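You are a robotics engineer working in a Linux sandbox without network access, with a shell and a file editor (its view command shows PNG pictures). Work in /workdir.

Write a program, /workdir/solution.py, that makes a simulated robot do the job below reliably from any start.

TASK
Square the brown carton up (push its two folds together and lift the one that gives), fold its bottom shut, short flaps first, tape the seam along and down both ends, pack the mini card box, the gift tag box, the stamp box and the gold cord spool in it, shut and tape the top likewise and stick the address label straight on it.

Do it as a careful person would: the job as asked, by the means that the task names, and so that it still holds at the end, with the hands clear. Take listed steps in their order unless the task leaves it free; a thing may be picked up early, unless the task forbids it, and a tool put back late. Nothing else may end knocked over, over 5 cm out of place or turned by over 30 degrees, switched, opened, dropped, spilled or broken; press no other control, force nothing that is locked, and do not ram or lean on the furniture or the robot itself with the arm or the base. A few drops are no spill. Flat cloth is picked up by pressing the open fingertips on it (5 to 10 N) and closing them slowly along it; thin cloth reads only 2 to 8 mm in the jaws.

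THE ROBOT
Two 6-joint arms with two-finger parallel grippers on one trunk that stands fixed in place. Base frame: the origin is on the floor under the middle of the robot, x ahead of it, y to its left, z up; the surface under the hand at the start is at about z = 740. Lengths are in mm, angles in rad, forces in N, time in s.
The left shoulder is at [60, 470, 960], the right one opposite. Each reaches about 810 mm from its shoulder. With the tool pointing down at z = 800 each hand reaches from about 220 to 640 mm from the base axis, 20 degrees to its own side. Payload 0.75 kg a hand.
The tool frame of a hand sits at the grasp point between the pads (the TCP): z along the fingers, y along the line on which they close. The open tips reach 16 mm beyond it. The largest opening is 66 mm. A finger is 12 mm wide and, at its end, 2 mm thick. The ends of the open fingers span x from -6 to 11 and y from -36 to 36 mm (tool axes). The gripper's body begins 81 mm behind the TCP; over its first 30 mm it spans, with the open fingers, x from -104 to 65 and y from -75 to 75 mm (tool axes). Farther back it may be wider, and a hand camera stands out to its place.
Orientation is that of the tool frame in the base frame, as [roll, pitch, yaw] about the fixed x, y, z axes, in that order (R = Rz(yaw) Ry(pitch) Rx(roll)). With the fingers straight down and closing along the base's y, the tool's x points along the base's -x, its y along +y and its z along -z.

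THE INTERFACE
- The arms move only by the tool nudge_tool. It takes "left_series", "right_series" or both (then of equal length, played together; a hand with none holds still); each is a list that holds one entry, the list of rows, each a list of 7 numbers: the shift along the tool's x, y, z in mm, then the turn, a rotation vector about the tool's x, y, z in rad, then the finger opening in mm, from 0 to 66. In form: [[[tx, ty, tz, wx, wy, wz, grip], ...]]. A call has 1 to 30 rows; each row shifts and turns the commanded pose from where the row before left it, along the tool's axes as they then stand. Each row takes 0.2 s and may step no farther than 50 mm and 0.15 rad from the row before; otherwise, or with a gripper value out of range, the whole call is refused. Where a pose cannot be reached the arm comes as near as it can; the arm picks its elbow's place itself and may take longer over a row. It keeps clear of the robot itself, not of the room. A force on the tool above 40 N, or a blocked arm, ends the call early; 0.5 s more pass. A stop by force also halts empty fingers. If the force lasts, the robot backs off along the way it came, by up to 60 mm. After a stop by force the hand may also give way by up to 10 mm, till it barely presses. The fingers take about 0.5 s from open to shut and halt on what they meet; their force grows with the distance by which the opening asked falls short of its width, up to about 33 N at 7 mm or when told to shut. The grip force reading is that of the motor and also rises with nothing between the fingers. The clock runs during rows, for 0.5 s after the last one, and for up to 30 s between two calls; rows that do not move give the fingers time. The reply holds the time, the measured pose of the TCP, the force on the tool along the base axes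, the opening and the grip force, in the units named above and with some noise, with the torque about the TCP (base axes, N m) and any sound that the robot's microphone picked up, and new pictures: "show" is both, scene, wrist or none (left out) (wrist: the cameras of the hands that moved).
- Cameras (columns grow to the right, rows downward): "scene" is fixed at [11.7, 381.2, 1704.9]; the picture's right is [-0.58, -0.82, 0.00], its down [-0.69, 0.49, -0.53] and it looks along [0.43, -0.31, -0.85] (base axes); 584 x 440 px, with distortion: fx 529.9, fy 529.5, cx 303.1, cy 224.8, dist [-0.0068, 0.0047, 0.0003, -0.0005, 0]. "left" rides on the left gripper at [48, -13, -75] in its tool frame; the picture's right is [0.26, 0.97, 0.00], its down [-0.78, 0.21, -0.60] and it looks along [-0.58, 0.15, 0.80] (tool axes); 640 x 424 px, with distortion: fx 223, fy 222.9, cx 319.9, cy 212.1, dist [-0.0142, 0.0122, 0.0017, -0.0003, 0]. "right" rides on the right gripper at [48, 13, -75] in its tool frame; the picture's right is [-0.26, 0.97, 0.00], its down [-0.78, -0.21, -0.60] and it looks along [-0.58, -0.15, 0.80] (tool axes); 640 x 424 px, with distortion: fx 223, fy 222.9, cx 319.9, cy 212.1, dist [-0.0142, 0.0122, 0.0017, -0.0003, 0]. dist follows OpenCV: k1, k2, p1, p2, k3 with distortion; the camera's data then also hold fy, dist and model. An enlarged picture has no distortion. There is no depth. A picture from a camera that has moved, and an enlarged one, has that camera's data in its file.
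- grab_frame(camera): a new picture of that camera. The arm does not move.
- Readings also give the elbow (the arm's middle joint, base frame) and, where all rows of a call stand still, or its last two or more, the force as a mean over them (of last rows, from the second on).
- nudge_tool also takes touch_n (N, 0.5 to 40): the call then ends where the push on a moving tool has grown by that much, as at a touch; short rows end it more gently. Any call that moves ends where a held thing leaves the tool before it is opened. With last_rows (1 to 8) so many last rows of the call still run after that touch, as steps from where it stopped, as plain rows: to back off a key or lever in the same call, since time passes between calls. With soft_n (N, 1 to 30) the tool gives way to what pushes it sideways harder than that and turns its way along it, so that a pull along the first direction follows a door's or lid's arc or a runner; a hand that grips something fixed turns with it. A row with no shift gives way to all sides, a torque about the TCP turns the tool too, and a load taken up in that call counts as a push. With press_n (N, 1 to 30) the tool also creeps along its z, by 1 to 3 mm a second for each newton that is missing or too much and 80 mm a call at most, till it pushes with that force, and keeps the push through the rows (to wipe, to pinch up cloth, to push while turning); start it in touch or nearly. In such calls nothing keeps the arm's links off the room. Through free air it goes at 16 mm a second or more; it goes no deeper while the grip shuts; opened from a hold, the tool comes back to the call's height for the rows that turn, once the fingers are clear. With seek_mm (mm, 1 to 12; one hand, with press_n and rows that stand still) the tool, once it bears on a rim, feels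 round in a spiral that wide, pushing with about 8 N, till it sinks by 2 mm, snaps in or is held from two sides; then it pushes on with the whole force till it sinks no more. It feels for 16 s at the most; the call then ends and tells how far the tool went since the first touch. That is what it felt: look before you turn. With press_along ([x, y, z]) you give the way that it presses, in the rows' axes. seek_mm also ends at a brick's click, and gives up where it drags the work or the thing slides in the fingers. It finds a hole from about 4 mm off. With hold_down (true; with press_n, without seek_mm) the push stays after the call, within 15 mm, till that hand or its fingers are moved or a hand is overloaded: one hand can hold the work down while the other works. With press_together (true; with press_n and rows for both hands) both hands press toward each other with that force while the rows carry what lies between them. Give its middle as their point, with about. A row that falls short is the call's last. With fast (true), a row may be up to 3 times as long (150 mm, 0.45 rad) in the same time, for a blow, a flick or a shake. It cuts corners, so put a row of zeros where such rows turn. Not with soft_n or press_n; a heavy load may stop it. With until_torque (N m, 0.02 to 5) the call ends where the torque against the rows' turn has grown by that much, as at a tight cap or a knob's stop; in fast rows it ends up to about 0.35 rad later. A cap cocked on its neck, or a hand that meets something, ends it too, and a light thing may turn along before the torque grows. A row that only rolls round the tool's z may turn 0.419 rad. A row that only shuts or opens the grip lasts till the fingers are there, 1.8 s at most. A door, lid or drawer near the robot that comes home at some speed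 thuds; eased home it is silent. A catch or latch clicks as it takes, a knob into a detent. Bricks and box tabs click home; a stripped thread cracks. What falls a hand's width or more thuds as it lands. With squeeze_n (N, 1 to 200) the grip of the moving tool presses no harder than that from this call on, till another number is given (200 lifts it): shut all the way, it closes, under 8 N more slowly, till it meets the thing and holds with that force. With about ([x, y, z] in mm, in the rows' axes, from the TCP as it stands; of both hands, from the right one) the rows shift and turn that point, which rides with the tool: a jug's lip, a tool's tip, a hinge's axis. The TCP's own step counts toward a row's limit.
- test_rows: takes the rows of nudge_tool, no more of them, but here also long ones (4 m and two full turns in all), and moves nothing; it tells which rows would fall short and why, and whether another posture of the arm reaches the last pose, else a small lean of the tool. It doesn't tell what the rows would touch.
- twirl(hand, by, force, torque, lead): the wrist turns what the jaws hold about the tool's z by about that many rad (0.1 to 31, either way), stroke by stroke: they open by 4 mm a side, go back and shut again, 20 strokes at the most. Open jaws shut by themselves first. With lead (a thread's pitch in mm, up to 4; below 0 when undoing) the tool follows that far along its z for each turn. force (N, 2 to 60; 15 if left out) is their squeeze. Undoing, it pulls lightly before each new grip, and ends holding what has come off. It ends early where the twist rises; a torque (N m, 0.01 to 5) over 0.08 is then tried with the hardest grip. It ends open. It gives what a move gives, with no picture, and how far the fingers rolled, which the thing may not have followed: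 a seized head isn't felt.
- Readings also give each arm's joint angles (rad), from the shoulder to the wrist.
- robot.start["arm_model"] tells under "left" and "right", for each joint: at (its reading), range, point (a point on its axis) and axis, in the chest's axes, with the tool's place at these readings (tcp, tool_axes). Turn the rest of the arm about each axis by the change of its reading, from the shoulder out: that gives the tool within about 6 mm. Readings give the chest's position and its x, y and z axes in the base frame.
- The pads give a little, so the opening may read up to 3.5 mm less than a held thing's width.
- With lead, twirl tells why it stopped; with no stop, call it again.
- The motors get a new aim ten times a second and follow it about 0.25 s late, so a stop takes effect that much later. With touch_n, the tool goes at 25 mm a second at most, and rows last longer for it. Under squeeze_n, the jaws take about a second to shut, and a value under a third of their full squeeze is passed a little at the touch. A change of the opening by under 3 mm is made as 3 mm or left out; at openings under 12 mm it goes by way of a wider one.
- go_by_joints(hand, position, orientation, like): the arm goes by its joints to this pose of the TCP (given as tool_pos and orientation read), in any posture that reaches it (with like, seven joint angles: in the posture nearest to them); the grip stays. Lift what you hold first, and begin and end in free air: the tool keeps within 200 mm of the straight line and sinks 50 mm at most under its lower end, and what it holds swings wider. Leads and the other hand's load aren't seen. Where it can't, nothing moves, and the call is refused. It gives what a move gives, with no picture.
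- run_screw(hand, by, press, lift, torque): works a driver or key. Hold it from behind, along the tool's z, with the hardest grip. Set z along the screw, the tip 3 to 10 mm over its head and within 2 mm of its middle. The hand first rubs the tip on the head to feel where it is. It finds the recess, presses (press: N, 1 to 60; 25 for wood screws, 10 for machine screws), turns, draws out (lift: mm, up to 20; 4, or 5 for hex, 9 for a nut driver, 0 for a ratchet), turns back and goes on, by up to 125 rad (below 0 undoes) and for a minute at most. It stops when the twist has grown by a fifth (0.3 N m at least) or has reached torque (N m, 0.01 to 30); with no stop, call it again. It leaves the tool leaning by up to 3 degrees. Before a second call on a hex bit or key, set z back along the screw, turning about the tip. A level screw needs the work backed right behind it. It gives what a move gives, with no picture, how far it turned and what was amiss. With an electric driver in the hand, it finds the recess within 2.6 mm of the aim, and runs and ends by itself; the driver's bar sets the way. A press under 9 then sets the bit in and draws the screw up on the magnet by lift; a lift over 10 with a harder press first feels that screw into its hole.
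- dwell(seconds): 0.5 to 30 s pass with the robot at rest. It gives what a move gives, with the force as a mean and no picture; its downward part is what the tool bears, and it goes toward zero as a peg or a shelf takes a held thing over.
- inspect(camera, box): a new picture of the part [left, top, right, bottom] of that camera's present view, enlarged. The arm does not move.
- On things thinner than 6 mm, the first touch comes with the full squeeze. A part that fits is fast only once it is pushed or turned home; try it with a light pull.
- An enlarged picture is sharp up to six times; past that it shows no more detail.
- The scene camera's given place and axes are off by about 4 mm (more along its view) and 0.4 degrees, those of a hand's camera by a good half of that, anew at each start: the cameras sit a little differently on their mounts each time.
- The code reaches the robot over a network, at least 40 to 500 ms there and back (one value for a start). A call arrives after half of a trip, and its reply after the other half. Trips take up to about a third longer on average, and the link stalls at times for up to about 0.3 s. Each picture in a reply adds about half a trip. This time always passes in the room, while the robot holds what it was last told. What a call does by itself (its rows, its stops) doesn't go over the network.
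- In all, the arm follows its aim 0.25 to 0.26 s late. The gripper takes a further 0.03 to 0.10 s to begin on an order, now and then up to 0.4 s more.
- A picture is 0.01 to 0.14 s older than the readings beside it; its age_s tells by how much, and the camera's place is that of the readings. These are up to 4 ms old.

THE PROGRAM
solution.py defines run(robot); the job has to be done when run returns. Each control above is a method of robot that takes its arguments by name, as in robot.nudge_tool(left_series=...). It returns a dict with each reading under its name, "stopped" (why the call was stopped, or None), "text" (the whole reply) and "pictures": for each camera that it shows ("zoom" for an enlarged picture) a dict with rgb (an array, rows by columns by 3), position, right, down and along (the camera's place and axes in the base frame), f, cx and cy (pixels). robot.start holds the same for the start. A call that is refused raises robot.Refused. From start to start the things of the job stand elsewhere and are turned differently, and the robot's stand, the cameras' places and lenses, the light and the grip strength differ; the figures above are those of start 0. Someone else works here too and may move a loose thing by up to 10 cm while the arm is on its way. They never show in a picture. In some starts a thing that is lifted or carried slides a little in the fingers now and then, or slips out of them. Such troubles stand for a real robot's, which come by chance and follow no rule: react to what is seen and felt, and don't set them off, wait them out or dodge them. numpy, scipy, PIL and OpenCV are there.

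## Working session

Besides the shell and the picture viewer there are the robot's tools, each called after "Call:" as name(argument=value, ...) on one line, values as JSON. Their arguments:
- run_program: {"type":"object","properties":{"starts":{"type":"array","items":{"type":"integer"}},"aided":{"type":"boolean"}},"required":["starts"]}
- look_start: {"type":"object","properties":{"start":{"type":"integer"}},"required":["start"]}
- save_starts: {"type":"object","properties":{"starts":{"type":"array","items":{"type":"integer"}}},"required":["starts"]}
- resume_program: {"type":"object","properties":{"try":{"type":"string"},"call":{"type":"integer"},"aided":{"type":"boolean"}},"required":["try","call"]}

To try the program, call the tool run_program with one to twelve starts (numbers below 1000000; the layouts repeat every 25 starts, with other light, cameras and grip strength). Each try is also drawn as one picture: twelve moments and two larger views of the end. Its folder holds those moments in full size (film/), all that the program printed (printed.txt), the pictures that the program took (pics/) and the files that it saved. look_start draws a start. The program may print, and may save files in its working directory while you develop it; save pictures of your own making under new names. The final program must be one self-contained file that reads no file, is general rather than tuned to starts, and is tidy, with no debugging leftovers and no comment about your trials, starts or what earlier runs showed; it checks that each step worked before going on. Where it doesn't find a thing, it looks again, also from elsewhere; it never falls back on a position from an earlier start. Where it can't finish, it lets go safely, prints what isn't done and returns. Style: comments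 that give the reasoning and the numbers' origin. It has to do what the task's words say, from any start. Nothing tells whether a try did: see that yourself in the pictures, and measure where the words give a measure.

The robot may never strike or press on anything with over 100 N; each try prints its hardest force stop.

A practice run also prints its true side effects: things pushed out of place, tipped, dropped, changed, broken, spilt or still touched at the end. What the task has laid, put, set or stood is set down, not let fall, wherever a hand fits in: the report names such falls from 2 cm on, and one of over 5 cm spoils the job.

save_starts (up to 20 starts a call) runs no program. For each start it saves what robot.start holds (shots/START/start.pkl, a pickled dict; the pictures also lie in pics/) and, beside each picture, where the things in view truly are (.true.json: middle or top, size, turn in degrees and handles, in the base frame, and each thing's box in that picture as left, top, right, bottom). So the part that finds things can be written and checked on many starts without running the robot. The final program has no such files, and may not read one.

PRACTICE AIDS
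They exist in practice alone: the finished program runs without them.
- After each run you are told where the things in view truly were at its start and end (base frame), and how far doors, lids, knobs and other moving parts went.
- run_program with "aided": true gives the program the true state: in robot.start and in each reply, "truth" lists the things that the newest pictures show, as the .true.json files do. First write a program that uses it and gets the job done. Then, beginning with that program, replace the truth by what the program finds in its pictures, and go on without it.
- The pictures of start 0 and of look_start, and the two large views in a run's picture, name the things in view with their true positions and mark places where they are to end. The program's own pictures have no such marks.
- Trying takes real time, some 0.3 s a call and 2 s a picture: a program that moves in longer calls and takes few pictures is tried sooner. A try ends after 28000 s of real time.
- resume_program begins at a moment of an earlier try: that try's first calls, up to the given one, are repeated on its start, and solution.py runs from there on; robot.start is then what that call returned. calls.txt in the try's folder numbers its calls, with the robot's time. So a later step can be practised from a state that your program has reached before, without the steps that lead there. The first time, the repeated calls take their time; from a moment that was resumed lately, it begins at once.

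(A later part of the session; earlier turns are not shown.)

```bash
cd /workdir; cat src/d_cal.py src/e_plan.py
```

```text
# ---------------------------------------------------------------------------
# Calibration. The joint readings are off by constant angles and every camera sits a little off its stated
# place. The leaflet is rich in corners and stands still, so all cameras look at it, the hands from six
# postures each, and the errors are those that make all rays to the same corner meet.
# ---------------------------------------------------------------------------
LEAFLET_MIDDLE_Z = TABLE + 130      # it leans back about 25 degrees behind the work place
LEAFLET_LEAN = 25 * DEG
# Camera place, row of the picture that sees the leaflet (degrees below its middle) and roll of the view,
# for the left hand; the right one mirrors them. They spread all six joint angles widely.
SURVEY = [((320, 450, 1150), -30, -80), ((250, 430, 1240), 10, -70), ((280, 130, 1070), -30, -10),
          ((420, 210, 1240), -30, 10), ((300, 260, 1190), -30, 70), ((410, 370, 1190), -30, 100)]


def gaze(arm, eye, target, row, roll):
    """Tool pose that puts its camera at `eye` and sees `target` at the given row angle, clear of the fingers."""
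    seen = arm.camera[:3, :3] @ unit([-0.03 * arm.chain.side, np.tan(row), 1])
    R = axes(np.asarray(target, float) - eye, x=-Z) @ rz(roll) @ axes(seen, x=X).T
    return pose(eye - R @ arm.camera[:3, 3], R)


def find_leaflet(view):
    """Middle of the dark print on white that stands behind the work place."""
    rgb = view.rgb.astype(np.float32)
    grey = rgb.mean(-1)
    paper = cv2.morphologyEx(rgb, cv2.MORPH_CLOSE, np.ones((5, 5)))
    white = (paper[..., 2] > 0.68 * paper[..., 0]) & (paper.mean(-1) > np.median(grey))
    rows, columns = np.nonzero(white & (grey < 0.85 * paper.mean(-1)))
    P = view.hit(np.c_[columns, rows], LEAFLET_MIDDLE_Z)
    P = P[(P[:, 0] > 600) & (P[:, 0] < 1050) & (np.abs(P[:, 1]) < 400)]
    if len(P) < 30:
        return np.array([800.0, 0.0, LEAFLET_MIDDLE_Z])
    return np.median(P, 0)


def leaflet_tracks(views, middle):
    """Pixels of the same leaflet corners in many views: arrays of corner number, view number and pixel."""
    u, v = np.meshgrid(np.arange(-330, 330, 0.8), np.arange(-260, 260, 0.8))
    plane = middle - u[..., None] * Y - v[..., None] * np.array([np.sin(LEAFLET_LEAN), 0, np.cos(LEAFLET_LEAN)])
    sift = cv2.SIFT_create(2500, contrastThreshold=0.02)
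    maps, flats, keys = [], [], []
    for view in views:
        # Drawn onto the leaflet's rough plane, all views look alike whatever their slant.
        maps.append(view.project(plane).astype(np.float32))
        grey = sample(cv2.cvtColor(view.rgb, cv2.COLOR_RGB2GRAY), maps[-1]).astype(np.float32)
        flats.append(np.clip(grey * 220 / max(np.percentile(grey, 97), 20), 0, 255).astype(np.uint8))
        mask = cv2.erode(view.holds(maps[-1]).astype(np.uint8), np.ones((9, 9))) * (cv2.blur(flats[-1], (21, 21)) > 60)
        points, codes = sift.detectAndCompute(flats[-1], mask.astype(np.uint8))
        keys.append((np.array([p.pt for p in points], np.float32), codes))

    def link(a, b):
        if min(len(keys[a][0]), len(keys[b][0])) < 20:
            return None, []
        pairs = cv2.BFMatcher().knnMatch(keys[a][1], keys[b][1], k=2)
        i, j = np.array([(m.queryIdx, m.trainIdx) for m, n in pairs if m.distance < 0.8 * n.distance], int).reshape(-1, 2).T
        H, good = cv2.findHomography(keys[a][0][i], keys[b][0][j], cv2.RANSAC, 2.5) if len(i) > 12 else (None, None)
        return (H, keys[a][0][i[good.ravel() > 0]]) if H is not None and good.sum() >= 15 else (None, [])

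    def detail(image):
        image = image.astype(np.float32)
        wide = cv2.GaussianBlur(image, (0, 0), 7)
        return np.clip(128 + 200 * (cv2.GaussianBlur(image, (0, 0), 1.0) - wide) / (wide + 25), 0, 255).astype(np.uint8)

    richest = np.argsort([-len(k[0]) * (view.name != "scene") for k, view in zip(keys, views)])[:3]
    links = max(([link(a, b) for b in range(len(views))] for a in richest),
                key=lambda found: sum(np.sqrt(len(p)) for _, p in found) - np.sqrt(max(len(p) for _, p in found)))
    first = int(np.argmax([len(p) for _, p in links]))
    shared = np.concatenate([p for k, (_, p) in enumerate(links) if k != first and len(p)] or [np.zeros((0, 2))])
    if len(shared) < 60:
        raise Trouble("the cameras found too little in common to calibrate the arms")
    mask = np.zeros(u.shape, np.uint8)
    mask[tuple(shared[:, ::-1].astype(int).T)] = 1
    base = detail(flats[first])
    corners = cv2.goodFeaturesToTrack(base, 160, 0.02, 14, mask=cv2.dilate(mask, np.ones((17, 17))), blockSize=9)
    tracks = []
    for k, (H, _) in enumerate(links):
        if H is None:
            continue
        over = detail(cv2.warpPerspective(flats[k], H, u.shape[::-1], flags=cv2.INTER_LINEAR | cv2.WARP_INVERSE_MAP))
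        moved, found, _ = cv2.calcOpticalFlowPyrLK(base, over, corners, None, winSize=(25, 25), maxLevel=1)
        places = sample(maps[k], cv2.perspectiveTransform(moved, H)[:, 0])
        for n, (a, b) in enumerate(zip(corners[:, 0], moved[:, 0])):
            patches = [cv2.getRectSubPix(image, (25, 25), tuple(map(float, p))) for image, p in ((base, a), (over, b))]
            if found[n] and np.linalg.norm(a - b) < 8 and cv2.matchTemplate(*patches, cv2.TM_CCOEFF_NORMED)[0, 0] > 0.8:
                tracks.append((n, k, *places[n]))
    tracks = np.array(tracks)
    tracks = tracks[np.bincount(tracks[:, 0].astype(int))[tracks[:, 0].astype(int)] >= 4]
    return np.unique(tracks[:, 0], return_inverse=True)[1], tracks[:, 1].astype(int), tracks[:, 2:]


def adjust(rig, views, angles, tracks):
    """Bundle adjustment: sets joint offsets and camera mounts, and returns the corners and the rays' miss (mm)."""
    corner, seen_in, pixels = tracks
    local = np.zeros((len(corner), 3))
    for k, view in enumerate(views):
        local[seen_in == k] = view.rays(pixels[seen_in == k]) @ view.T[:3, :3]
    stated = camera_pose(rig.lenses["scene"])
    # Expected size of each error, from the robot's description; then a small error of each single view,
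    # for the arm's flex. A view counts as much as some 20 corners, since its corners err together.
    one_arm = np.r_[np.array([1.5, 1.2, 1.2, 4, 3, 4]) * DEG, [2.0] * 3, [0.25 * DEG] * 3]
    spread = np.r_[one_arm, one_arm, 3, 3, 5, [0.4 * DEG] * 3, np.tile([0.06 * DEG] * 3, len(views))]
    weight = np.sqrt(20 / np.maximum(np.bincount(seen_in), 20))[seen_in] / 0.15

    def misses(x):
        x = x * spread
        cameras = []
        for view, q, wobble in zip(views, angles, x[30:].reshape(-1, 3)):
            if view.name == "scene":
                T = stated @ pose(x[24:27], rot(x[27:30]))
            else:
                arm, e = rig.arms[view.name], x[12 * HANDS.index(view.name):]
                T = arm.chain.forward(q + e[:6]) @ arm.camera @ pose(e[6:9], rot(e[9:12])) @ pose(R=rot(wobble))
            cameras.append(T)
        cameras = np.array(cameras)[seen_in]
        d, eye = np.einsum("nij,nj->ni", cameras[:, :3, :3], local), cameras[:, :3, 3]
        across = np.eye(3) - d[:, :, None] * d[:, None, :]
        A, b = np.zeros((corner.max() + 1, 3, 3)), np.zeros((corner.max() + 1, 3))
        np.add.at(A, corner, across * trust[:, None, None])
        np.add.at(b, corner, np.einsum("nij,nj->ni", across, eye) * trust[:, None])
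        points = np.linalg.solve(A + 1e-9 * np.eye(3), b[..., None])[..., 0]
        return np.einsum("nij,nj->ni", across, points[corner] - eye), points

    x, trust = np.zeros(len(spread)), np.ones(len(corner))
    for _ in range(4):
        x = least_squares(lambda x: np.r_[(misses(x)[0] * (weight * np.sqrt(trust))[:, None]).ravel(), x], x,
                          method="lm", max_nfev=5 * len(x)).x
        miss = np.linalg.norm(misses(x)[0], axis=1)
        trust = 1 / (1 + (miss / (2.5 * np.median(miss))) ** 4)
    points = misses(x)[1]
    x = x * spread
    for k, h in enumerate(HANDS):
        arm, e = rig.arms[h], x[12 * k:]
        arm.aim_q = arm.aim_q + e[:6] - arm.offset
        arm.offset, arm.mount = e[:6], pose(e[6:9], rot(e[9:12]))
    rig.scene_pose = stated @ pose(x[24:27], rot(x[27:30]))
    return points, np.median(miss)


def calibrate(rig):
    """Returns points of the leaflet."""
    middle = find_leaflet(rig.look("scene"))
    outline = middle + np.array([[s * 65, t * 220, s * 140] for s in (-1, 1) for t in (-1, 1)])
    views, angles = [], []
    for h, arm in rig.arms.items():
        # Rows count from the commanded pose, which the readings do not tell; a move to a given pose fixes it.
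        rig.jump(h, arm.q - [0, 0.05, 0, 0, 0, 0])
    for number, (eye, row, roll) in enumerate(SURVEY):
        goals = {}
        for h, arm in rig.arms.items():
            side = arm.chain.side
            T = gaze(arm, np.array(eye) * [1, side, 1], middle, row * DEG, side * roll * DEG)
            goals[h] = [arm.chain.inverse(T, flip=False)]
        rig.play(rig.rows_of(**goals))
        rig.call("dwell", seconds=0.6)      # a picture is older than its readings, so the arms must be at rest
        for h in HANDS + ("scene",) * (number in (0, 2)):
            views.append(rig.look(h, outline, margin=1.0))
            angles.append(rig.arms[h].read_q if h != "scene" else None)
    tracks = leaflet_tracks(views, middle)
    counts = np.bincount(tracks[1], minlength=len(views))
    points, miss = adjust(rig, views, angles, tracks)
    for h in HANDS:
        if sum(n >= 15 for n, view in zip(counts, views) if view.name == h) < 4 or miss > 1.0:
            raise Trouble("the %s arm could not be calibrated" % h)
    return points


# ---------------------------------------------------------------------------
# Keeping clear. An arm is covered by balls, everything else by boxes (pose, half size).
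# ---------------------------------------------------------------------------
TIP = 16.0      # the fingertips reach this far beyond the TCP


def tip_pose(point, R):
    """Tool pose that has the middle of its fingertips at this point."""
    return pose(np.asarray(point, float) - TIP * R[:, 2], R)


def box(T, low, high):
    """The box between two corners given in the frame T."""
    low, high = np.array(low, float), np.array(high, float)
    return T @ pose((low + high) / 2), np.abs(high - low) / 2


def box_corners(boxes):
    signs = np.array([[i, j, k] for i in (-1, 1) for j in (-1, 1) for k in (-1, 1)])
    return np.concatenate([at(T, signs * half) for T, half in boxes])


def hand_balls(width, side):
    """Rows of x, y, z, radius (tool frame) and the clearance wanted, which is least near the fingertips."""
    balls = []
    for back in (9, 16, 25, 36, 50, 66, 82):
        # Seen in the hand cameras: a finger widens and thickens by 0.39 mm for each mm behind its tip.
        wide, thick = min(4 + 0.39 * back, 28), min(2 + 0.39 * back, 26)
        balls += [(i * (wide - thick / 2), j * (width + thick) / 2, TIP - back, thick / 2, 0.12 * (back - 9))
                  for i in (-1, 0, 1) for j in (-1, 1)]
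    balls += [(x, y, -86, 14, 10) for x in (-8, 8) for y in (-62, -40, -14, 14, 40, 62)]               # rail
    balls += [(56, -13 * side, -81, 15, 10), (35, -13 * side, -95, 14, 10)]                            # camera
    balls += [(x, y, z, 20, 10) for x in (-50, -74, -98) for y in (-9, 9) for z in (-108, -132)]       # bracket
    balls += [(0, 0, -120, 28, 12), (0, 0, -160, 38, 12), (0, 0, -200, 44, 12)]                        # wrist
    return np.array(balls, float)


def arm_balls(arm, Q, width=None):
    """Middles (postures x balls x 3), radii and wanted clearances of an arm and of what it carries."""
    chain, Q = arm.chain, np.atleast_2d(Q)
    hand = hand_balls(arm.grip if width is None else width, chain.side)
    if arm.carried is not None:
        hand = np.vstack([hand, arm.carried])
    upper = Rotation.from_euler("ZY", np.c_[Q[:, 0], Q[:, 1] + chain.crook]).as_matrix()
    fore = Rotation.from_euler("ZY", np.c_[Q[:, 0], Q[:, 1] + Q[:, 2]]).as_matrix()
    R = fore @ Rotation.from_euler("ZYZ", Q[:, 3:]).as_matrix()
    elbow = chain.shoulder + chain.upper * upper[:, :, 2]
    wrist = elbow + chain.fore * fore[:, :, 2]
    share = np.linspace(0, 0.84, 6)[None, :, None]
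    middles = np.concatenate([wrist[:, None] + (hand[:, :3] + chain.hand * Z) @ R.transpose(0, 2, 1),
                              elbow[:, None] + share * (wrist - elbow)[:, None]], 1)
    return middles, np.r_[hand[:, 3], [42.0] * 6], np.r_[hand[:, 4], [15.0] * 6]


class Obstacles:
    def __init__(self, boxes, other=None):
        """other: the balls of the other arm, as arm_balls gives them for one posture."""
        self.frames = np.array([inv(T)[:3] for T, _ in boxes])
        self.halves = np.array([half for _, half in boxes])
        self.other = other

    def beside(self, other):
        both = copy.copy(self)
        both.other = other
        return both

    def distance(self, P):
        """From each point to the nearest obstacle; below zero inside one."""
        local = (P @ self.frames[:, :, :3].reshape(-1, 3).T).reshape(P.shape[:-1] + (-1, 3)) + self.frames[:, :, 3]
        beyond = np.abs(local) - self.halves
        d = (np.linalg.norm(np.maximum(beyond, 0), axis=-1) + np.minimum(beyond.max(-1), 0)).min(-1)
        if self.other is not None:
            middles, radii, _ = self.other
            apart = cdist(P.reshape(-1, 3), middles[0]) - radii - 12     # the robot keeps a margin to itself
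            d = np.minimum(d, apart.min(-1).reshape(d.shape))
        return d

    def crowding(self, balls):
        """For each posture, by how much (mm) the arm comes nearer than it should."""
        middles, radii, wanted = balls
        return (radii + wanted - self.distance(middles)).max(-1)


def leans(z, spread, step=10):
    """Directions up to `spread` degrees from z, each with a cost that is 1 at 30 degrees."""
    R = axes(z, x=[0.3, 0.1, 1])
    return [((tilt / 30) ** 2, R @ rz(a) @ ry(tilt * DEG) @ Z) for tilt in np.arange(0, spread + 1, step)
            for a in np.linspace(0, 2 * np.pi, max(1, round(360 * np.sin(tilt * DEG) / step)), endpoint=False)]


def stances(z, spread, closing=None, step=10):
    """Tool rotations that lean from z, with costs; they close as nearly as can be along `closing`, or any way."""
    if closing is not None:
        return [(cost, axes(d, y=s * np.asarray(closing))) for cost, d in leans(z, spread, step) for s in (1, -1)]
    return [(cost, axes(d, x=[0.3, 0.1, 1]) @ rz(a * DEG)) for cost, d in leans(z, spread, step) for a in range(0, 360, 30)]


def strain(arm, q):
    """Cost of a posture near a joint stop, near the stretched arm or with the wrist straight."""
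    chain = arm.chain
    room = min(chain.room(q), chain.room(q - arm.offset), abs(q[4]) - 8 * DEG) / DEG
    spare = (chain.upper + chain.fore) * (1 - np.cos((q[2] - chain.crook) / 2))       # mm of reach that are left
    return 100.0 if room < 4 or spare < 12 else max(0.0, 18 - room, (32 - spare) * 0.8) ** 2 / 150


def choose(arm, options, path, scenes, width=None, limit=12.0, steady=True):
    """The best of the options (cost, choice): path(choice) gives tool poses, each to keep clear of its scene.

    Returns the cost and the choice; 3 mm of missing clearance cost as much as a lean of 30 degrees.
    """
    best, chosen, known = limit, None, {}

    def rate(k, T):
        key = (k, T.round(3).tobytes())      # many options share their first or their last pose
        if key not in known:
            q = arm.solve(T)
            cost = strain(arm, q)
            if cost < best:
                scene = scenes if isinstance(scenes, Obstacles) else scenes[k]
                cost += max(0.0, scene.crowding(arm_balls(arm, q, width))[0]) / 3
            known[key] = cost, q
        return known[key]

    for cost, choice in sorted(options, key=lambda option: option[0]):
        if cost >= best:
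            break
        poses, worst, Q = path(choice), 0.0, {}
        for k in [0, len(poses) - 1] + list(range(1, len(poses) - 1)):
            extra, Q[k] = rate(k, poses[k])
            worst = max(worst, extra)
            if cost + worst >= best:
                break
        else:
            steps = np.abs(np.diff([Q[k] for k in sorted(Q)], axis=0))
            cost += worst + 0.03 * np.abs(Q[0] - arm.aim_q).sum() + 0.1 * steps.sum() + 100 * (steady and (steps > 1.2).any())
            if cost < best:
                best, chosen = cost, choice
    return best, chosen


def choose_both(arms, options, path, scenes, width=None, limit=12.0):
    """As choose, for two arms that move together: options by hand and path(hand, choice). Each has first pick once."""
    best, chosen = 2 * limit, None
    for first, second in (HANDS, HANDS[::-1]):
        cost, choice = choose(arms[first], options[first], lambda c: path(first, c), scenes, width, min(limit, best))
        if choice is None:
            break
        shared = [scene.beside(arm_balls(arms[first], arms[first].solve(T), width)) for scene, T in zip(scenes, path(first, choice))]
        more, other = choose(arms[second], options[second], lambda c: path(second, c), shared, width, min(limit, best - cost))
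        if other is not None:
            best, chosen = cost + more, {first: choice, second: other}
    return best, chosen


def route(arm, goal, scene):
    """Postures through which the arm gets to the goal; away from both ends it keeps 15 mm more than wanted."""
    start = arm.aim_q
    ends = arm_balls(arm, [start, goal])
    spare = -scene.crowding(ends) - 1

    def free(a, b):
        balls = arm_balls(arm, np.linspace(a, b, int(np.abs(a - b).max() / 0.035) + 3))
        away = np.linalg.norm(balls[0][:, None] - ends[0][None], axis=-1).max(-1)
        return all(-scene.crowding(balls) >= np.minimum(15, (spare + 0.08 * away).min(-1)))

    def length(*postures):
        return sum(np.linalg.norm((a - b) * [1, 1, 1, 0.4, 0.4, 0.3]) for a, b in zip(postures, postures[1:]))

    if free(start, goal):
        return [goal]
    dice = np.random.default_rng(0)
    for scatter in (0.25, 0.5):
        # Ways round lie mostly above the straight way, where shoulder and elbow are drawn up.
        stops = start + dice.uniform(-0.1, 1.1, (120, 1)) * (goal - start) + scatter * dice.normal([0, -0.7, -0.4, 0, 0, 0], 1, (120, 6))
        stops = sorted((q for q in stops if arm.chain.room(q) > 0.1 and q[4] * np.sign(goal[4]) > 0.25), key=lambda q: length(start, q, goal))
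        outs, ins = [], []
        for q in stops:
            out, home = free(start, q), free(q, goal)
            if out and home:
                return [q, goal]
            outs += [q] * out
            ins += [q] * home
        for a, b in sorted(((a, b) for a in outs for b in ins), key=lambda pair: length(start, *pair, goal))[:60]:
            if free(a, b):
                return [a, b, goal]
    raise Trouble("the %s arm finds no free way" % arm.name)
```

```bash
cd /workdir; cat src/f_things.py src/x_dev.py src/x_truth.py src/x_exp.py src/x_main.py
```

```text
# ---------------------------------------------------------------------------
# The things. Their sizes were measured in enlarged pictures.
# ---------------------------------------------------------------------------
BOARD = 3.5
LONG, SHORT, FLAP = 220.0, 160.0, 80.0
WALL_HALF = (47.0, 50.5)        # half height of the short and of the long walls: the long flaps shut over the short ones


class Carton:
    """Four walls round the z axis of the frame T: 0 and 2 are the short ones, at +x and -x, 1 and 3 the long ones.

    skew is the angle between neighbouring walls (90 degrees when square). folds[end, wall] is how far a flap is
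    folded in; end 0 is at +z, and that is always the end being worked on.
    """

    def __init__(self, T, skew, folds):
        self.T, self.skew, self.folds = T, skew, np.array(folds, float)

    def but(self, T=None, skew=None, folds=None):
        """A copy with these changes; folds gives new angles of end 0 by wall."""
        other = Carton(self.T if T is None else T, self.skew if skew is None else skew, self.folds)
        for wall, angle in (folds or {}).items():
            other.folds[0, wall] = angle
        return other

    def upended(self):
        """The same carton with its ends' numbers swapped, by half a turn of the frame about x."""
        return Carton(self.T @ pose(R=rx(np.pi)), np.pi - self.skew, self.folds[::-1][:, [0, 3, 2, 1]])

    def wall(self, i):
        """Frame in the middle of a wall's board: x points outward, y along the wall."""
        R = rz((self.skew - np.pi / 2, np.pi / 2)[i % 2] + np.pi * (i // 2))
        middle = (LONG / 2 * X, SHORT / 2 * level(self.skew))[i % 2] * (1, -1)[i // 2]
        return self.T @ pose(middle + R[:, 0] * BOARD / 2, R)

    def flap(self, i, angle=None, end=0):
        """Frame in the middle of a flap's fold: x points out of its outer face, z to its free edge."""
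        angle = self.folds[end, i] if angle is None else angle
        return self.wall(i) @ pose(R=rx(np.pi * end)) @ pose(WALL_HALF[i % 2] * Z, ry(-angle))

    def boxes(self, stubs=()):
        """Walls and flaps; of the flaps of end 0 that are named in stubs, which a hand works on, only the inner half."""
        plates = []
        for i in range(4):
            half = (SHORT, LONG)[i % 2] / 2
            plates.append((self.wall(i), np.array([BOARD / 2, half, WALL_HALF[i % 2]])))
            plates += [box(self.flap(i, end=end), [-BOARD / 2, BOARD - half, 0], [BOARD / 2, half - BOARD, FLAP / (1 + (end == 0 and i in stubs))])
                       for end in (0, 1)]
        return plates

    def middle(self):
        """Middle of gravity."""
        plates = self.boxes()
        return np.average([T[:3, 3] for T, _ in plates], 0, [half.prod() for _, half in plates])

    def floor(self):
        """Frame on the table under the wall that the carton lies on: x along it, y toward the top flaps."""
        return pose([*self.wall(3)[:2, 3], TABLE], rz(heading(self.T[:3, 0])))

    def on_table(self, clear=0.0):
        return self.but(T=shifted(self.T, (TABLE + clear - box_corners(self.boxes())[:, 2].min()) * Z))


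def lying_carton(floor, skew, folds=np.zeros((2, 4))):
    """The carton on a long wall, bottom flaps toward the robot."""
    return Carton(floor @ pose(SHORT / 2 * np.array([np.cos(skew), 0, np.sin(skew)]) + BOARD * Z, rx(np.pi / 2)), skew, folds)


# The tape gun's frame: origin in the middle of its roller, x from the handle to the roller, z along the roller,
# upward as it lies on its side.
ROLLER = 11.8
GUN_HEIGHT = 30.0
GUN_ROLL = np.array([-104.5, 58.5, 0])


def gun_boxes(G):
    return [box(G, [-160, 4, -30], [-50, 113, 29]), box(G, [-60, -14, -30], [13, 40, 26]), box(G, [-302, 19, -19], [-160, 43, 17])]


def gun_balls():
    """As hand_balls, in the gun's frame; the roller itself is left out, since it is meant to touch."""
    rim = [(*(GUN_ROLL + 40 * level(a))[:2], z, 15, 6) for a in np.arange(8) * np.pi / 4 for z in (-15, 14)]
    return np.array(rim + [(x, 31, 0, 19, 8) for x in (-200, -230, -260, -285)] + [(-38, 12, z, 16, 2) for z in (-14, 10)], float)


GUN_TIP = np.array([-184.0, 31, -16])


def gun_grip(tilt):
    """The hand takes the handle just behind the roll, where the weight twists the grip least, leaning forward (degrees)."""
    return tip_pose(GUN_TIP + [0.7 * tilt, 0, 0], axes(ry(-tilt * DEG) @ -Z, y=-Y))


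GUN_MIDDLE = np.array([-120.0, 50, 0])
GUN_HELD = np.array([-184.0, 31, -5])


def gun_pose(roller, elevation, way):
    """The gun upright, with its handle pointing along `way` and raised by the elevation (degrees)."""
    return pose(roller, axes(np.cross(Z, way), x=-np.cos(elevation * DEG) * way - np.sin(elevation * DEG) * Z))


# Size of each of the goods, and its place on the carton's floor: toward the left arm, and across.
GOODS = {"mini card box": ((120, 56, 34), (32, 38)), "gift tag box": ((104, 54, 28), (42, -38)),
         "stamp box": ((70, 48, 30), (-58, -38)), "gold cord spool": ((46, 46, 34), (-66, 38))}


def good_boxes(name, G):
    size = np.array(GOODS[name][0], float)
    return [box(G, -size / 2 * [1, 1, 0], size * [0.5, 0.5, 1])]


def good_balls(size):
    """As hand_balls, in the frame on the middle of a good's foot."""
    r = size[2] / 2
    return np.array([(x * (size[0] / 2 - r + 3), y * (size[1] / 2 - r + 3), r, r, 4) for x in (-1, 0, 1) for y in (-1, 1)])

import re, pickle, os, sys, json, traceback, time as _time
np.set_printoptions(linewidth=200, suppress=True, precision=2)
_dbg = []
def DEBUG(d): _dbg.append(d)
class Spy:
    """Counts calls and keeps the newest truth."""
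    def __init__(self, robot, n=0):
        self._r, self.n, self.start, self.Refused, self.truth, self.log = robot, n, robot.start, robot.Refused, {}, []
        self._take(robot.start)
    def _take(self, r):
        self.last = r
        if 'time_s' in r: self.t = r['time_s']
        if r.get('pictures'):
            self.fresh = {t['name']: t for t in r.get('truth') or []}
            self.truth.update(self.fresh)
    def __getattr__(self, name):
        f = getattr(self._r, name)
        def g(**kw):
            r = f(**kw); self.n += 1; self._take(r)
            extra = [l for l in r['text'].split('\n') if not re.fullmatch(r'stops so far: \d+, the hardest at \d+ N', l) and not l.startswith(('left_', 'right_', 'time_s', 'chest', 'left joints', 'right joints'))]
            if name == 'nudge_tool' and extra: print('   [call %d] %s' % (self.n, ' | '.join(extra)[:300]))
            return r
        return g
def dump(obj):
    if isinstance(obj, (Rig, Arm, Chain, View)) or type(obj).__name__ in ('Job', 'Carton', 'Gun'):
        return ('#obj', type(obj).__name__, {k: dump(v) for k, v in obj.__dict__.items() if k not in ('robot', 'left', 'right')})
    if isinstance(obj, dict): return {k: dump(v) for k, v in obj.items()}
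    if isinstance(obj, (list, tuple)): return type(obj)(dump(v) for v in obj)
    return obj
def undump(d):
    if isinstance(d, tuple) and len(d) == 3 and isinstance(d[0], str) and d[0] == '#obj':
        o = object.__new__(globals()[d[1]]); o.__dict__.update(undump(d[2]))
        if d[1] == 'Arm': o.__dict__.setdefault('flipped', False)
        if d[1] == 'Rig': o.left, o.right = o.arms['left'], o.arms['right']
        return o
    if isinstance(d, dict): return {k: undump(v) for k, v in d.items()}
    if isinstance(d, (list, tuple)): return type(d)(undump(v) for v in d)
    return d

def checkpoint(job, name):
    """Save the state so that a later run can resume here."""
    n = job.rig.robot.n
    pickle.dump(dump(dict(job=job, n=n, truth=job.rig.robot.truth)), open('ck_%s.pkl' % name, 'wb'))
    print('== checkpoint %s at call %d, t=%.1f' % (name, n, job.rig.robot.t))
def restore(robot, run, name):
    d = undump(pickle.load(open('/workdir/runs/%s/ck_%s.pkl' % (run, name), 'rb')))
    job = d['job']; job.rig.robot = Spy(robot, d['n']); job.rig.robot.truth = d['truth'] | job.rig.robot.truth
    for h, a in job.rig.arms.items():
        was = a.read_q; a.read(robot.start)
        if np.abs(was - a.read_q).max() > 0.01: print('!! resume mismatch', h, was, a.read_q)
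    return job
def keep(name, obj): pickle.dump(dump(obj), open(name + '.pkl', 'wb'))
def tell(rig, label='', look=True):
    """Print the carton's true state."""
    if look: rig.look('scene')
    T = rig.robot.fresh; s = label + ' [%d]' % rig.robot.n
    if 'brown carton' in T: c = T['brown carton']; s += ' C %s yaw %s tilt %s' % (c['centre'], c['yaw'], c['tilt'])
    if 'brown carton inside' in T: s += ' in %s' % T['brown carton inside']['top']
    for n, t in sorted(T.items()):
        if 'now' in t and abs(t['now']) > 0.5 and n not in ('brown carton back wall',): s += ' %s=%d' % (''.join(w[0] if w not in ('back',) else 'K' for w in n.split()[2:]), t['now'])
    for h, a in rig.arms.items(): s += ' |%s d%s F%s w%.0f' % (h[0], np.round(a.now[:3, 3] - a.aim[:3, 3]), np.round(a.force), a.width)
    print(s)
def gun_truth(rig):
    t = rig.robot.fresh.get('red tape gun'); return t and {k: t[k] for k in ('centre', 'yaw', 'tilt', 'handles') if k in t}

_log = []
_play = Rig.play
def _logged(self, joints, **o):
    r = _play(self, joints, **o); L = getattr(self.robot, 'last', None)
    if L:
        for h, a in self.arms.items(): _log.append((h, a.read_q, a.chain.inverse(a.command, a.read_q), np.r_[L[h + '_ft_force'], L[h + '_moment']], a.chain.jacobian(a.read_q), a.chain.weight(a.read_q, a.load)))
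        pickle.dump(_log, open('log.pkl', 'wb'))
    return r
Rig.play = _logged

WALLS = ('right', 'back', 'left', 'front')
def sym(c, k):
    """the 4 relabelings of a carton (each is its own inverse)"""
    if k & 1: c = c.upended()
    if k & 2: c = Carton(c.T @ pose(R=rz(np.pi)), c.skew, c.folds[:, [2, 3, 0, 1]])
    return c
def true_carton(guess, T):
    def res(x, c0):
        c = Carton(c0.T @ pose(x[:3], rot(x[3:6] / 100)), c0.skew + x[6] / 100, c0.folds); r = [x * 0.003]
        for i, w in enumerate(WALLS):
            t = T.get('brown carton' if i == 3 else 'brown carton %s wall' % w)
            if t: r.append(c.wall(i)[:3, 3] - t['centre'])
            if t and 'axis' in t: r.append(30 * np.cross(c.T[:3, 2], t['axis']))
            if t and i in (0, 2): r.append([2 * (c.skew / DEG - t['now'])])
            if t and i == 1: r.append([2 * (180 - c.skew / DEG - t['now'])])
            for e, n in enumerate(('bottom', 'top')):
                t = T.get('brown carton %s %s flap' % (w, n))
                if t: r += [c.flap(i, end=e)[:3, 3] - t['pivot'], 0.5 * (at(c.flap(i, t['now'] * DEG, e), [0, 0, 40]) - t['centre'])]
        return np.concatenate(r)
    fits = [(least_squares(res, np.zeros(7), args=(sym(guess, k),), method='lm' if len(res(np.zeros(7), guess)) > 7 else 'trf'), k) for k in range(4)]
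    f, k = min(fits, key=lambda f: f[0].cost + 1e-3 * (f[0].x ** 2).sum()); c0 = sym(guess, k); x = f.x
    c = Carton(c0.T @ pose(x[:3], rot(x[3:6] / 100)), c0.skew + x[6] / 100, c0.folds); seen = np.zeros((2, 4))
    for i, w in enumerate(WALLS):
        for e, n in enumerate(('bottom', 'top')):
            t = T.get('brown carton %s %s flap' % (w, n))
            if t: c.folds[e, i] = t['now'] * DEG; seen[e, i] = 1
    return sym(c, k), sym(Carton(c.T, c.skew, seen), k).folds, f.cost
def cstr(c, seen=np.ones((2, 4))):
    f = lambda e: ','.join('%d' % round(a / DEG) if s else '?' for a, s in zip(c.folds[e], seen[e]))
    return 'K%s hd %.0f up%s skew %.0f F0[%s] F1[%s]' % (np.round(c.T[:3, 3]), heading(c.T[:3, 0]) / DEG, np.round(c.T[2, :3] / DEG), c.skew / DEG, f(0), f(1))
def TELL(job, label, guess=None, look=True):
    rig = job.rig
    if look: rig.look('scene')
    c, seen, cost = true_carton(guess or job.carton, rig.robot.fresh)
    s = '%s [%d] %s' % (label, rig.robot.n, cstr(c, seen)) + (' cost %.0f' % cost if cost > 12 else '')
    for h, a in rig.arms.items(): s += ' |%s d%s w%.0f' % (h[0], np.round(a.now[:3, 3] - a.aim[:3, 3]), a.width)
    print(re.sub(r'\.(?=[ \]])', '', re.sub(r' +', ' ', s)).replace('[ ', '[').replace('-0 ', '0 ').replace('-0]', '0]'))
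    return c
def NOTE(*a):
    def f(v):
        if isinstance(v, np.ndarray) and v.shape == (3, 3): return 'z%s y%s' % (np.round(v[:, 2], 2), np.round(v[:, 1], 2))
        if isinstance(v, tuple): return '(' + ','.join(f(u) for u in v) + ')'
        return '%.2f' % v if isinstance(v, float) else str(v)
    print('  ', *map(f, a))
def true_things(job, T):
    fr = lambda t: pose([*t['centre'][:2], TABLE], rz(t['yaw'] * DEG))
    for n, k, top in (('goods tray', 'tray', 10), ('label feeder', 'feeder', 78), ('shirt basket', 'basket', 125)):
        if n in T: s = np.array(T[n]['size']) / 2; job.things[k] = [box(fr(T[n]), [-s[0], -s[1], 0], [s[0], s[1], top])]
    if 'red tape gun' in T: job.G = fr(T['red tape gun']) @ pose([142, -48.5, 30]); job.things['gun'] = gun_boxes(job.G)
    job.goods = getattr(job, 'goods', {})
    for n in GOODS:
        if n in T: job.goods[n] = shifted(fr(T[n]), (T[n]['foot_top_z'][0] - TABLE) * Z); job.things[n] = good_boxes(n, job.goods[n])
    if 'brown carton' in T and job.carton is None: job.carton = lying_carton(fr(T['brown carton']), 2 * DEG)
def leaflet_box(job, P):
    m = np.median(P, 0); n = np.linalg.svd(P - m)[2][2]; n *= -np.sign(n[0])
    job.things['leaflet'] = [box(pose(m, axes(n, y=Z)), [-230, -170, -5], [230, 170, 5])]
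def WHY(arm, poses, scenes, width=0.0):
    Q = []
    for T in poses: Q.append(arm.solve(T))
    M, r, w = arm_balls(arm, Q, width); out = []
    for k, (m, q) in enumerate(zip(M, Q)):
        sc = scenes if isinstance(scenes, Obstacles) else scenes[k]
        s = r + w - sc.distance(m); i = s.argmax()
        if s[i] > 1 or strain(arm, q) > 0.3: out.append('#%d short %.0f ball%s at%s strain %.1f%s' % (k, s[i], np.round(at(inv(poses[k]), m[i])).astype(int), np.round(m[i]).astype(int), strain(arm, q), np.round(q / DEG).astype(int)))
    for o in out[:4]: print('      ', re.sub(' +', ' ', o))
def GOOD(job, name, label):
    rig = job.rig; rig.look('left'); t = rig.robot.fresh.get(name); a = rig.left
    print('   ', label, t and (t['centre'], 'in carton', np.round(at(inv(job.carton.T), t['centre'])), t['yaw'], t['tilt'], t['foot_top_z']), 'd', np.round(a.now[:3, 3] - a.aim[:3, 3]), 'w', a.width)
TRACE = True
def tip(p,z,x=None,y=None): return tip_pose(p,axes(z,x=x,y=y))
def gunpose(p,eps,t=-X):
    a=np.cross(Z,t); return pose(p,axes(a,x=-(np.cos(eps*DEG)*t+np.sin(eps*DEG)*Z)))
def gerr(job):
    rig=job.rig; g=gun_truth(rig); G=rig.right.now@inv(job.grip)
    if g:
        c,h=at(inv(G),g['centre']),at(inv(G),g['handles'][0]); d=c-h
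        print('      gun err',np.round(c-[-142,48.5,-1]),'swivel %.1f pry %.1f'%(np.arctan2(d[2],d[0])/DEG,np.arctan2(d[1],d[0])/DEG-10.25),'roller',np.round(G[:3,3]))
def gfix(job,look=False,take=True):
    rig=job.rig
    if look: rig.look('scene')
    g=gun_truth(rig)
    if not g: print('no gun'); return
    H=rig.right.now; P=at(inv(H),[g['centre'],g['handles'][0]]); P0=np.array([[-142,48.5,-1],[-236,33,-1]]); g0=gun_grip(0)
    def f(x):
        G=inv(g0)@pose(x[:3])@turn_about(GUN_HELD,[0,x[3]/100,x[4]/100]); return G
    x=least_squares(lambda x:np.r_[(at(f(x),P0)-P).ravel(),x[:3]*.1],np.zeros(5)).x
    job.grip=inv(f(x)) if take else job.grip; c=job.carton; far=c.T[:3,0]*np.sign(c.T[0,0]); F=pose(c.T[:3,3],axes(Z,x=far)); G=inv(F)@H@f(x)
    print('      gun t%.0f'%rig.robot.t,np.round(x[:3]),'swivel %.1f pry %.1f'%(-x[3]/100/DEG,x[4]/100/DEG),'roller',np.round(G[:3,3]),'axis',np.round(G[:3,2]/DEG),'elev %.0f'%(np.arctan2(-G[2,0],G[0,0])/DEG),'F',rig.right.force)
def run(robot):
    job=restore(robot,'050_start10','packed'); rig=job.rig; L,R=rig.left,rig.right
    true_things(job,{k:v for k,v in rig.robot.truth.items() if k not in GOODS})
    job.crease(0,[-10,10,35,60,90,110,122,133])
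    checkpoint(job,'short2')
    job.park()
    job.swing(np.array([420,-60]),-32*DEG)
    checkpoint(job,'swung2')
    job.shut_long()
    checkpoint(job,'held2')
```

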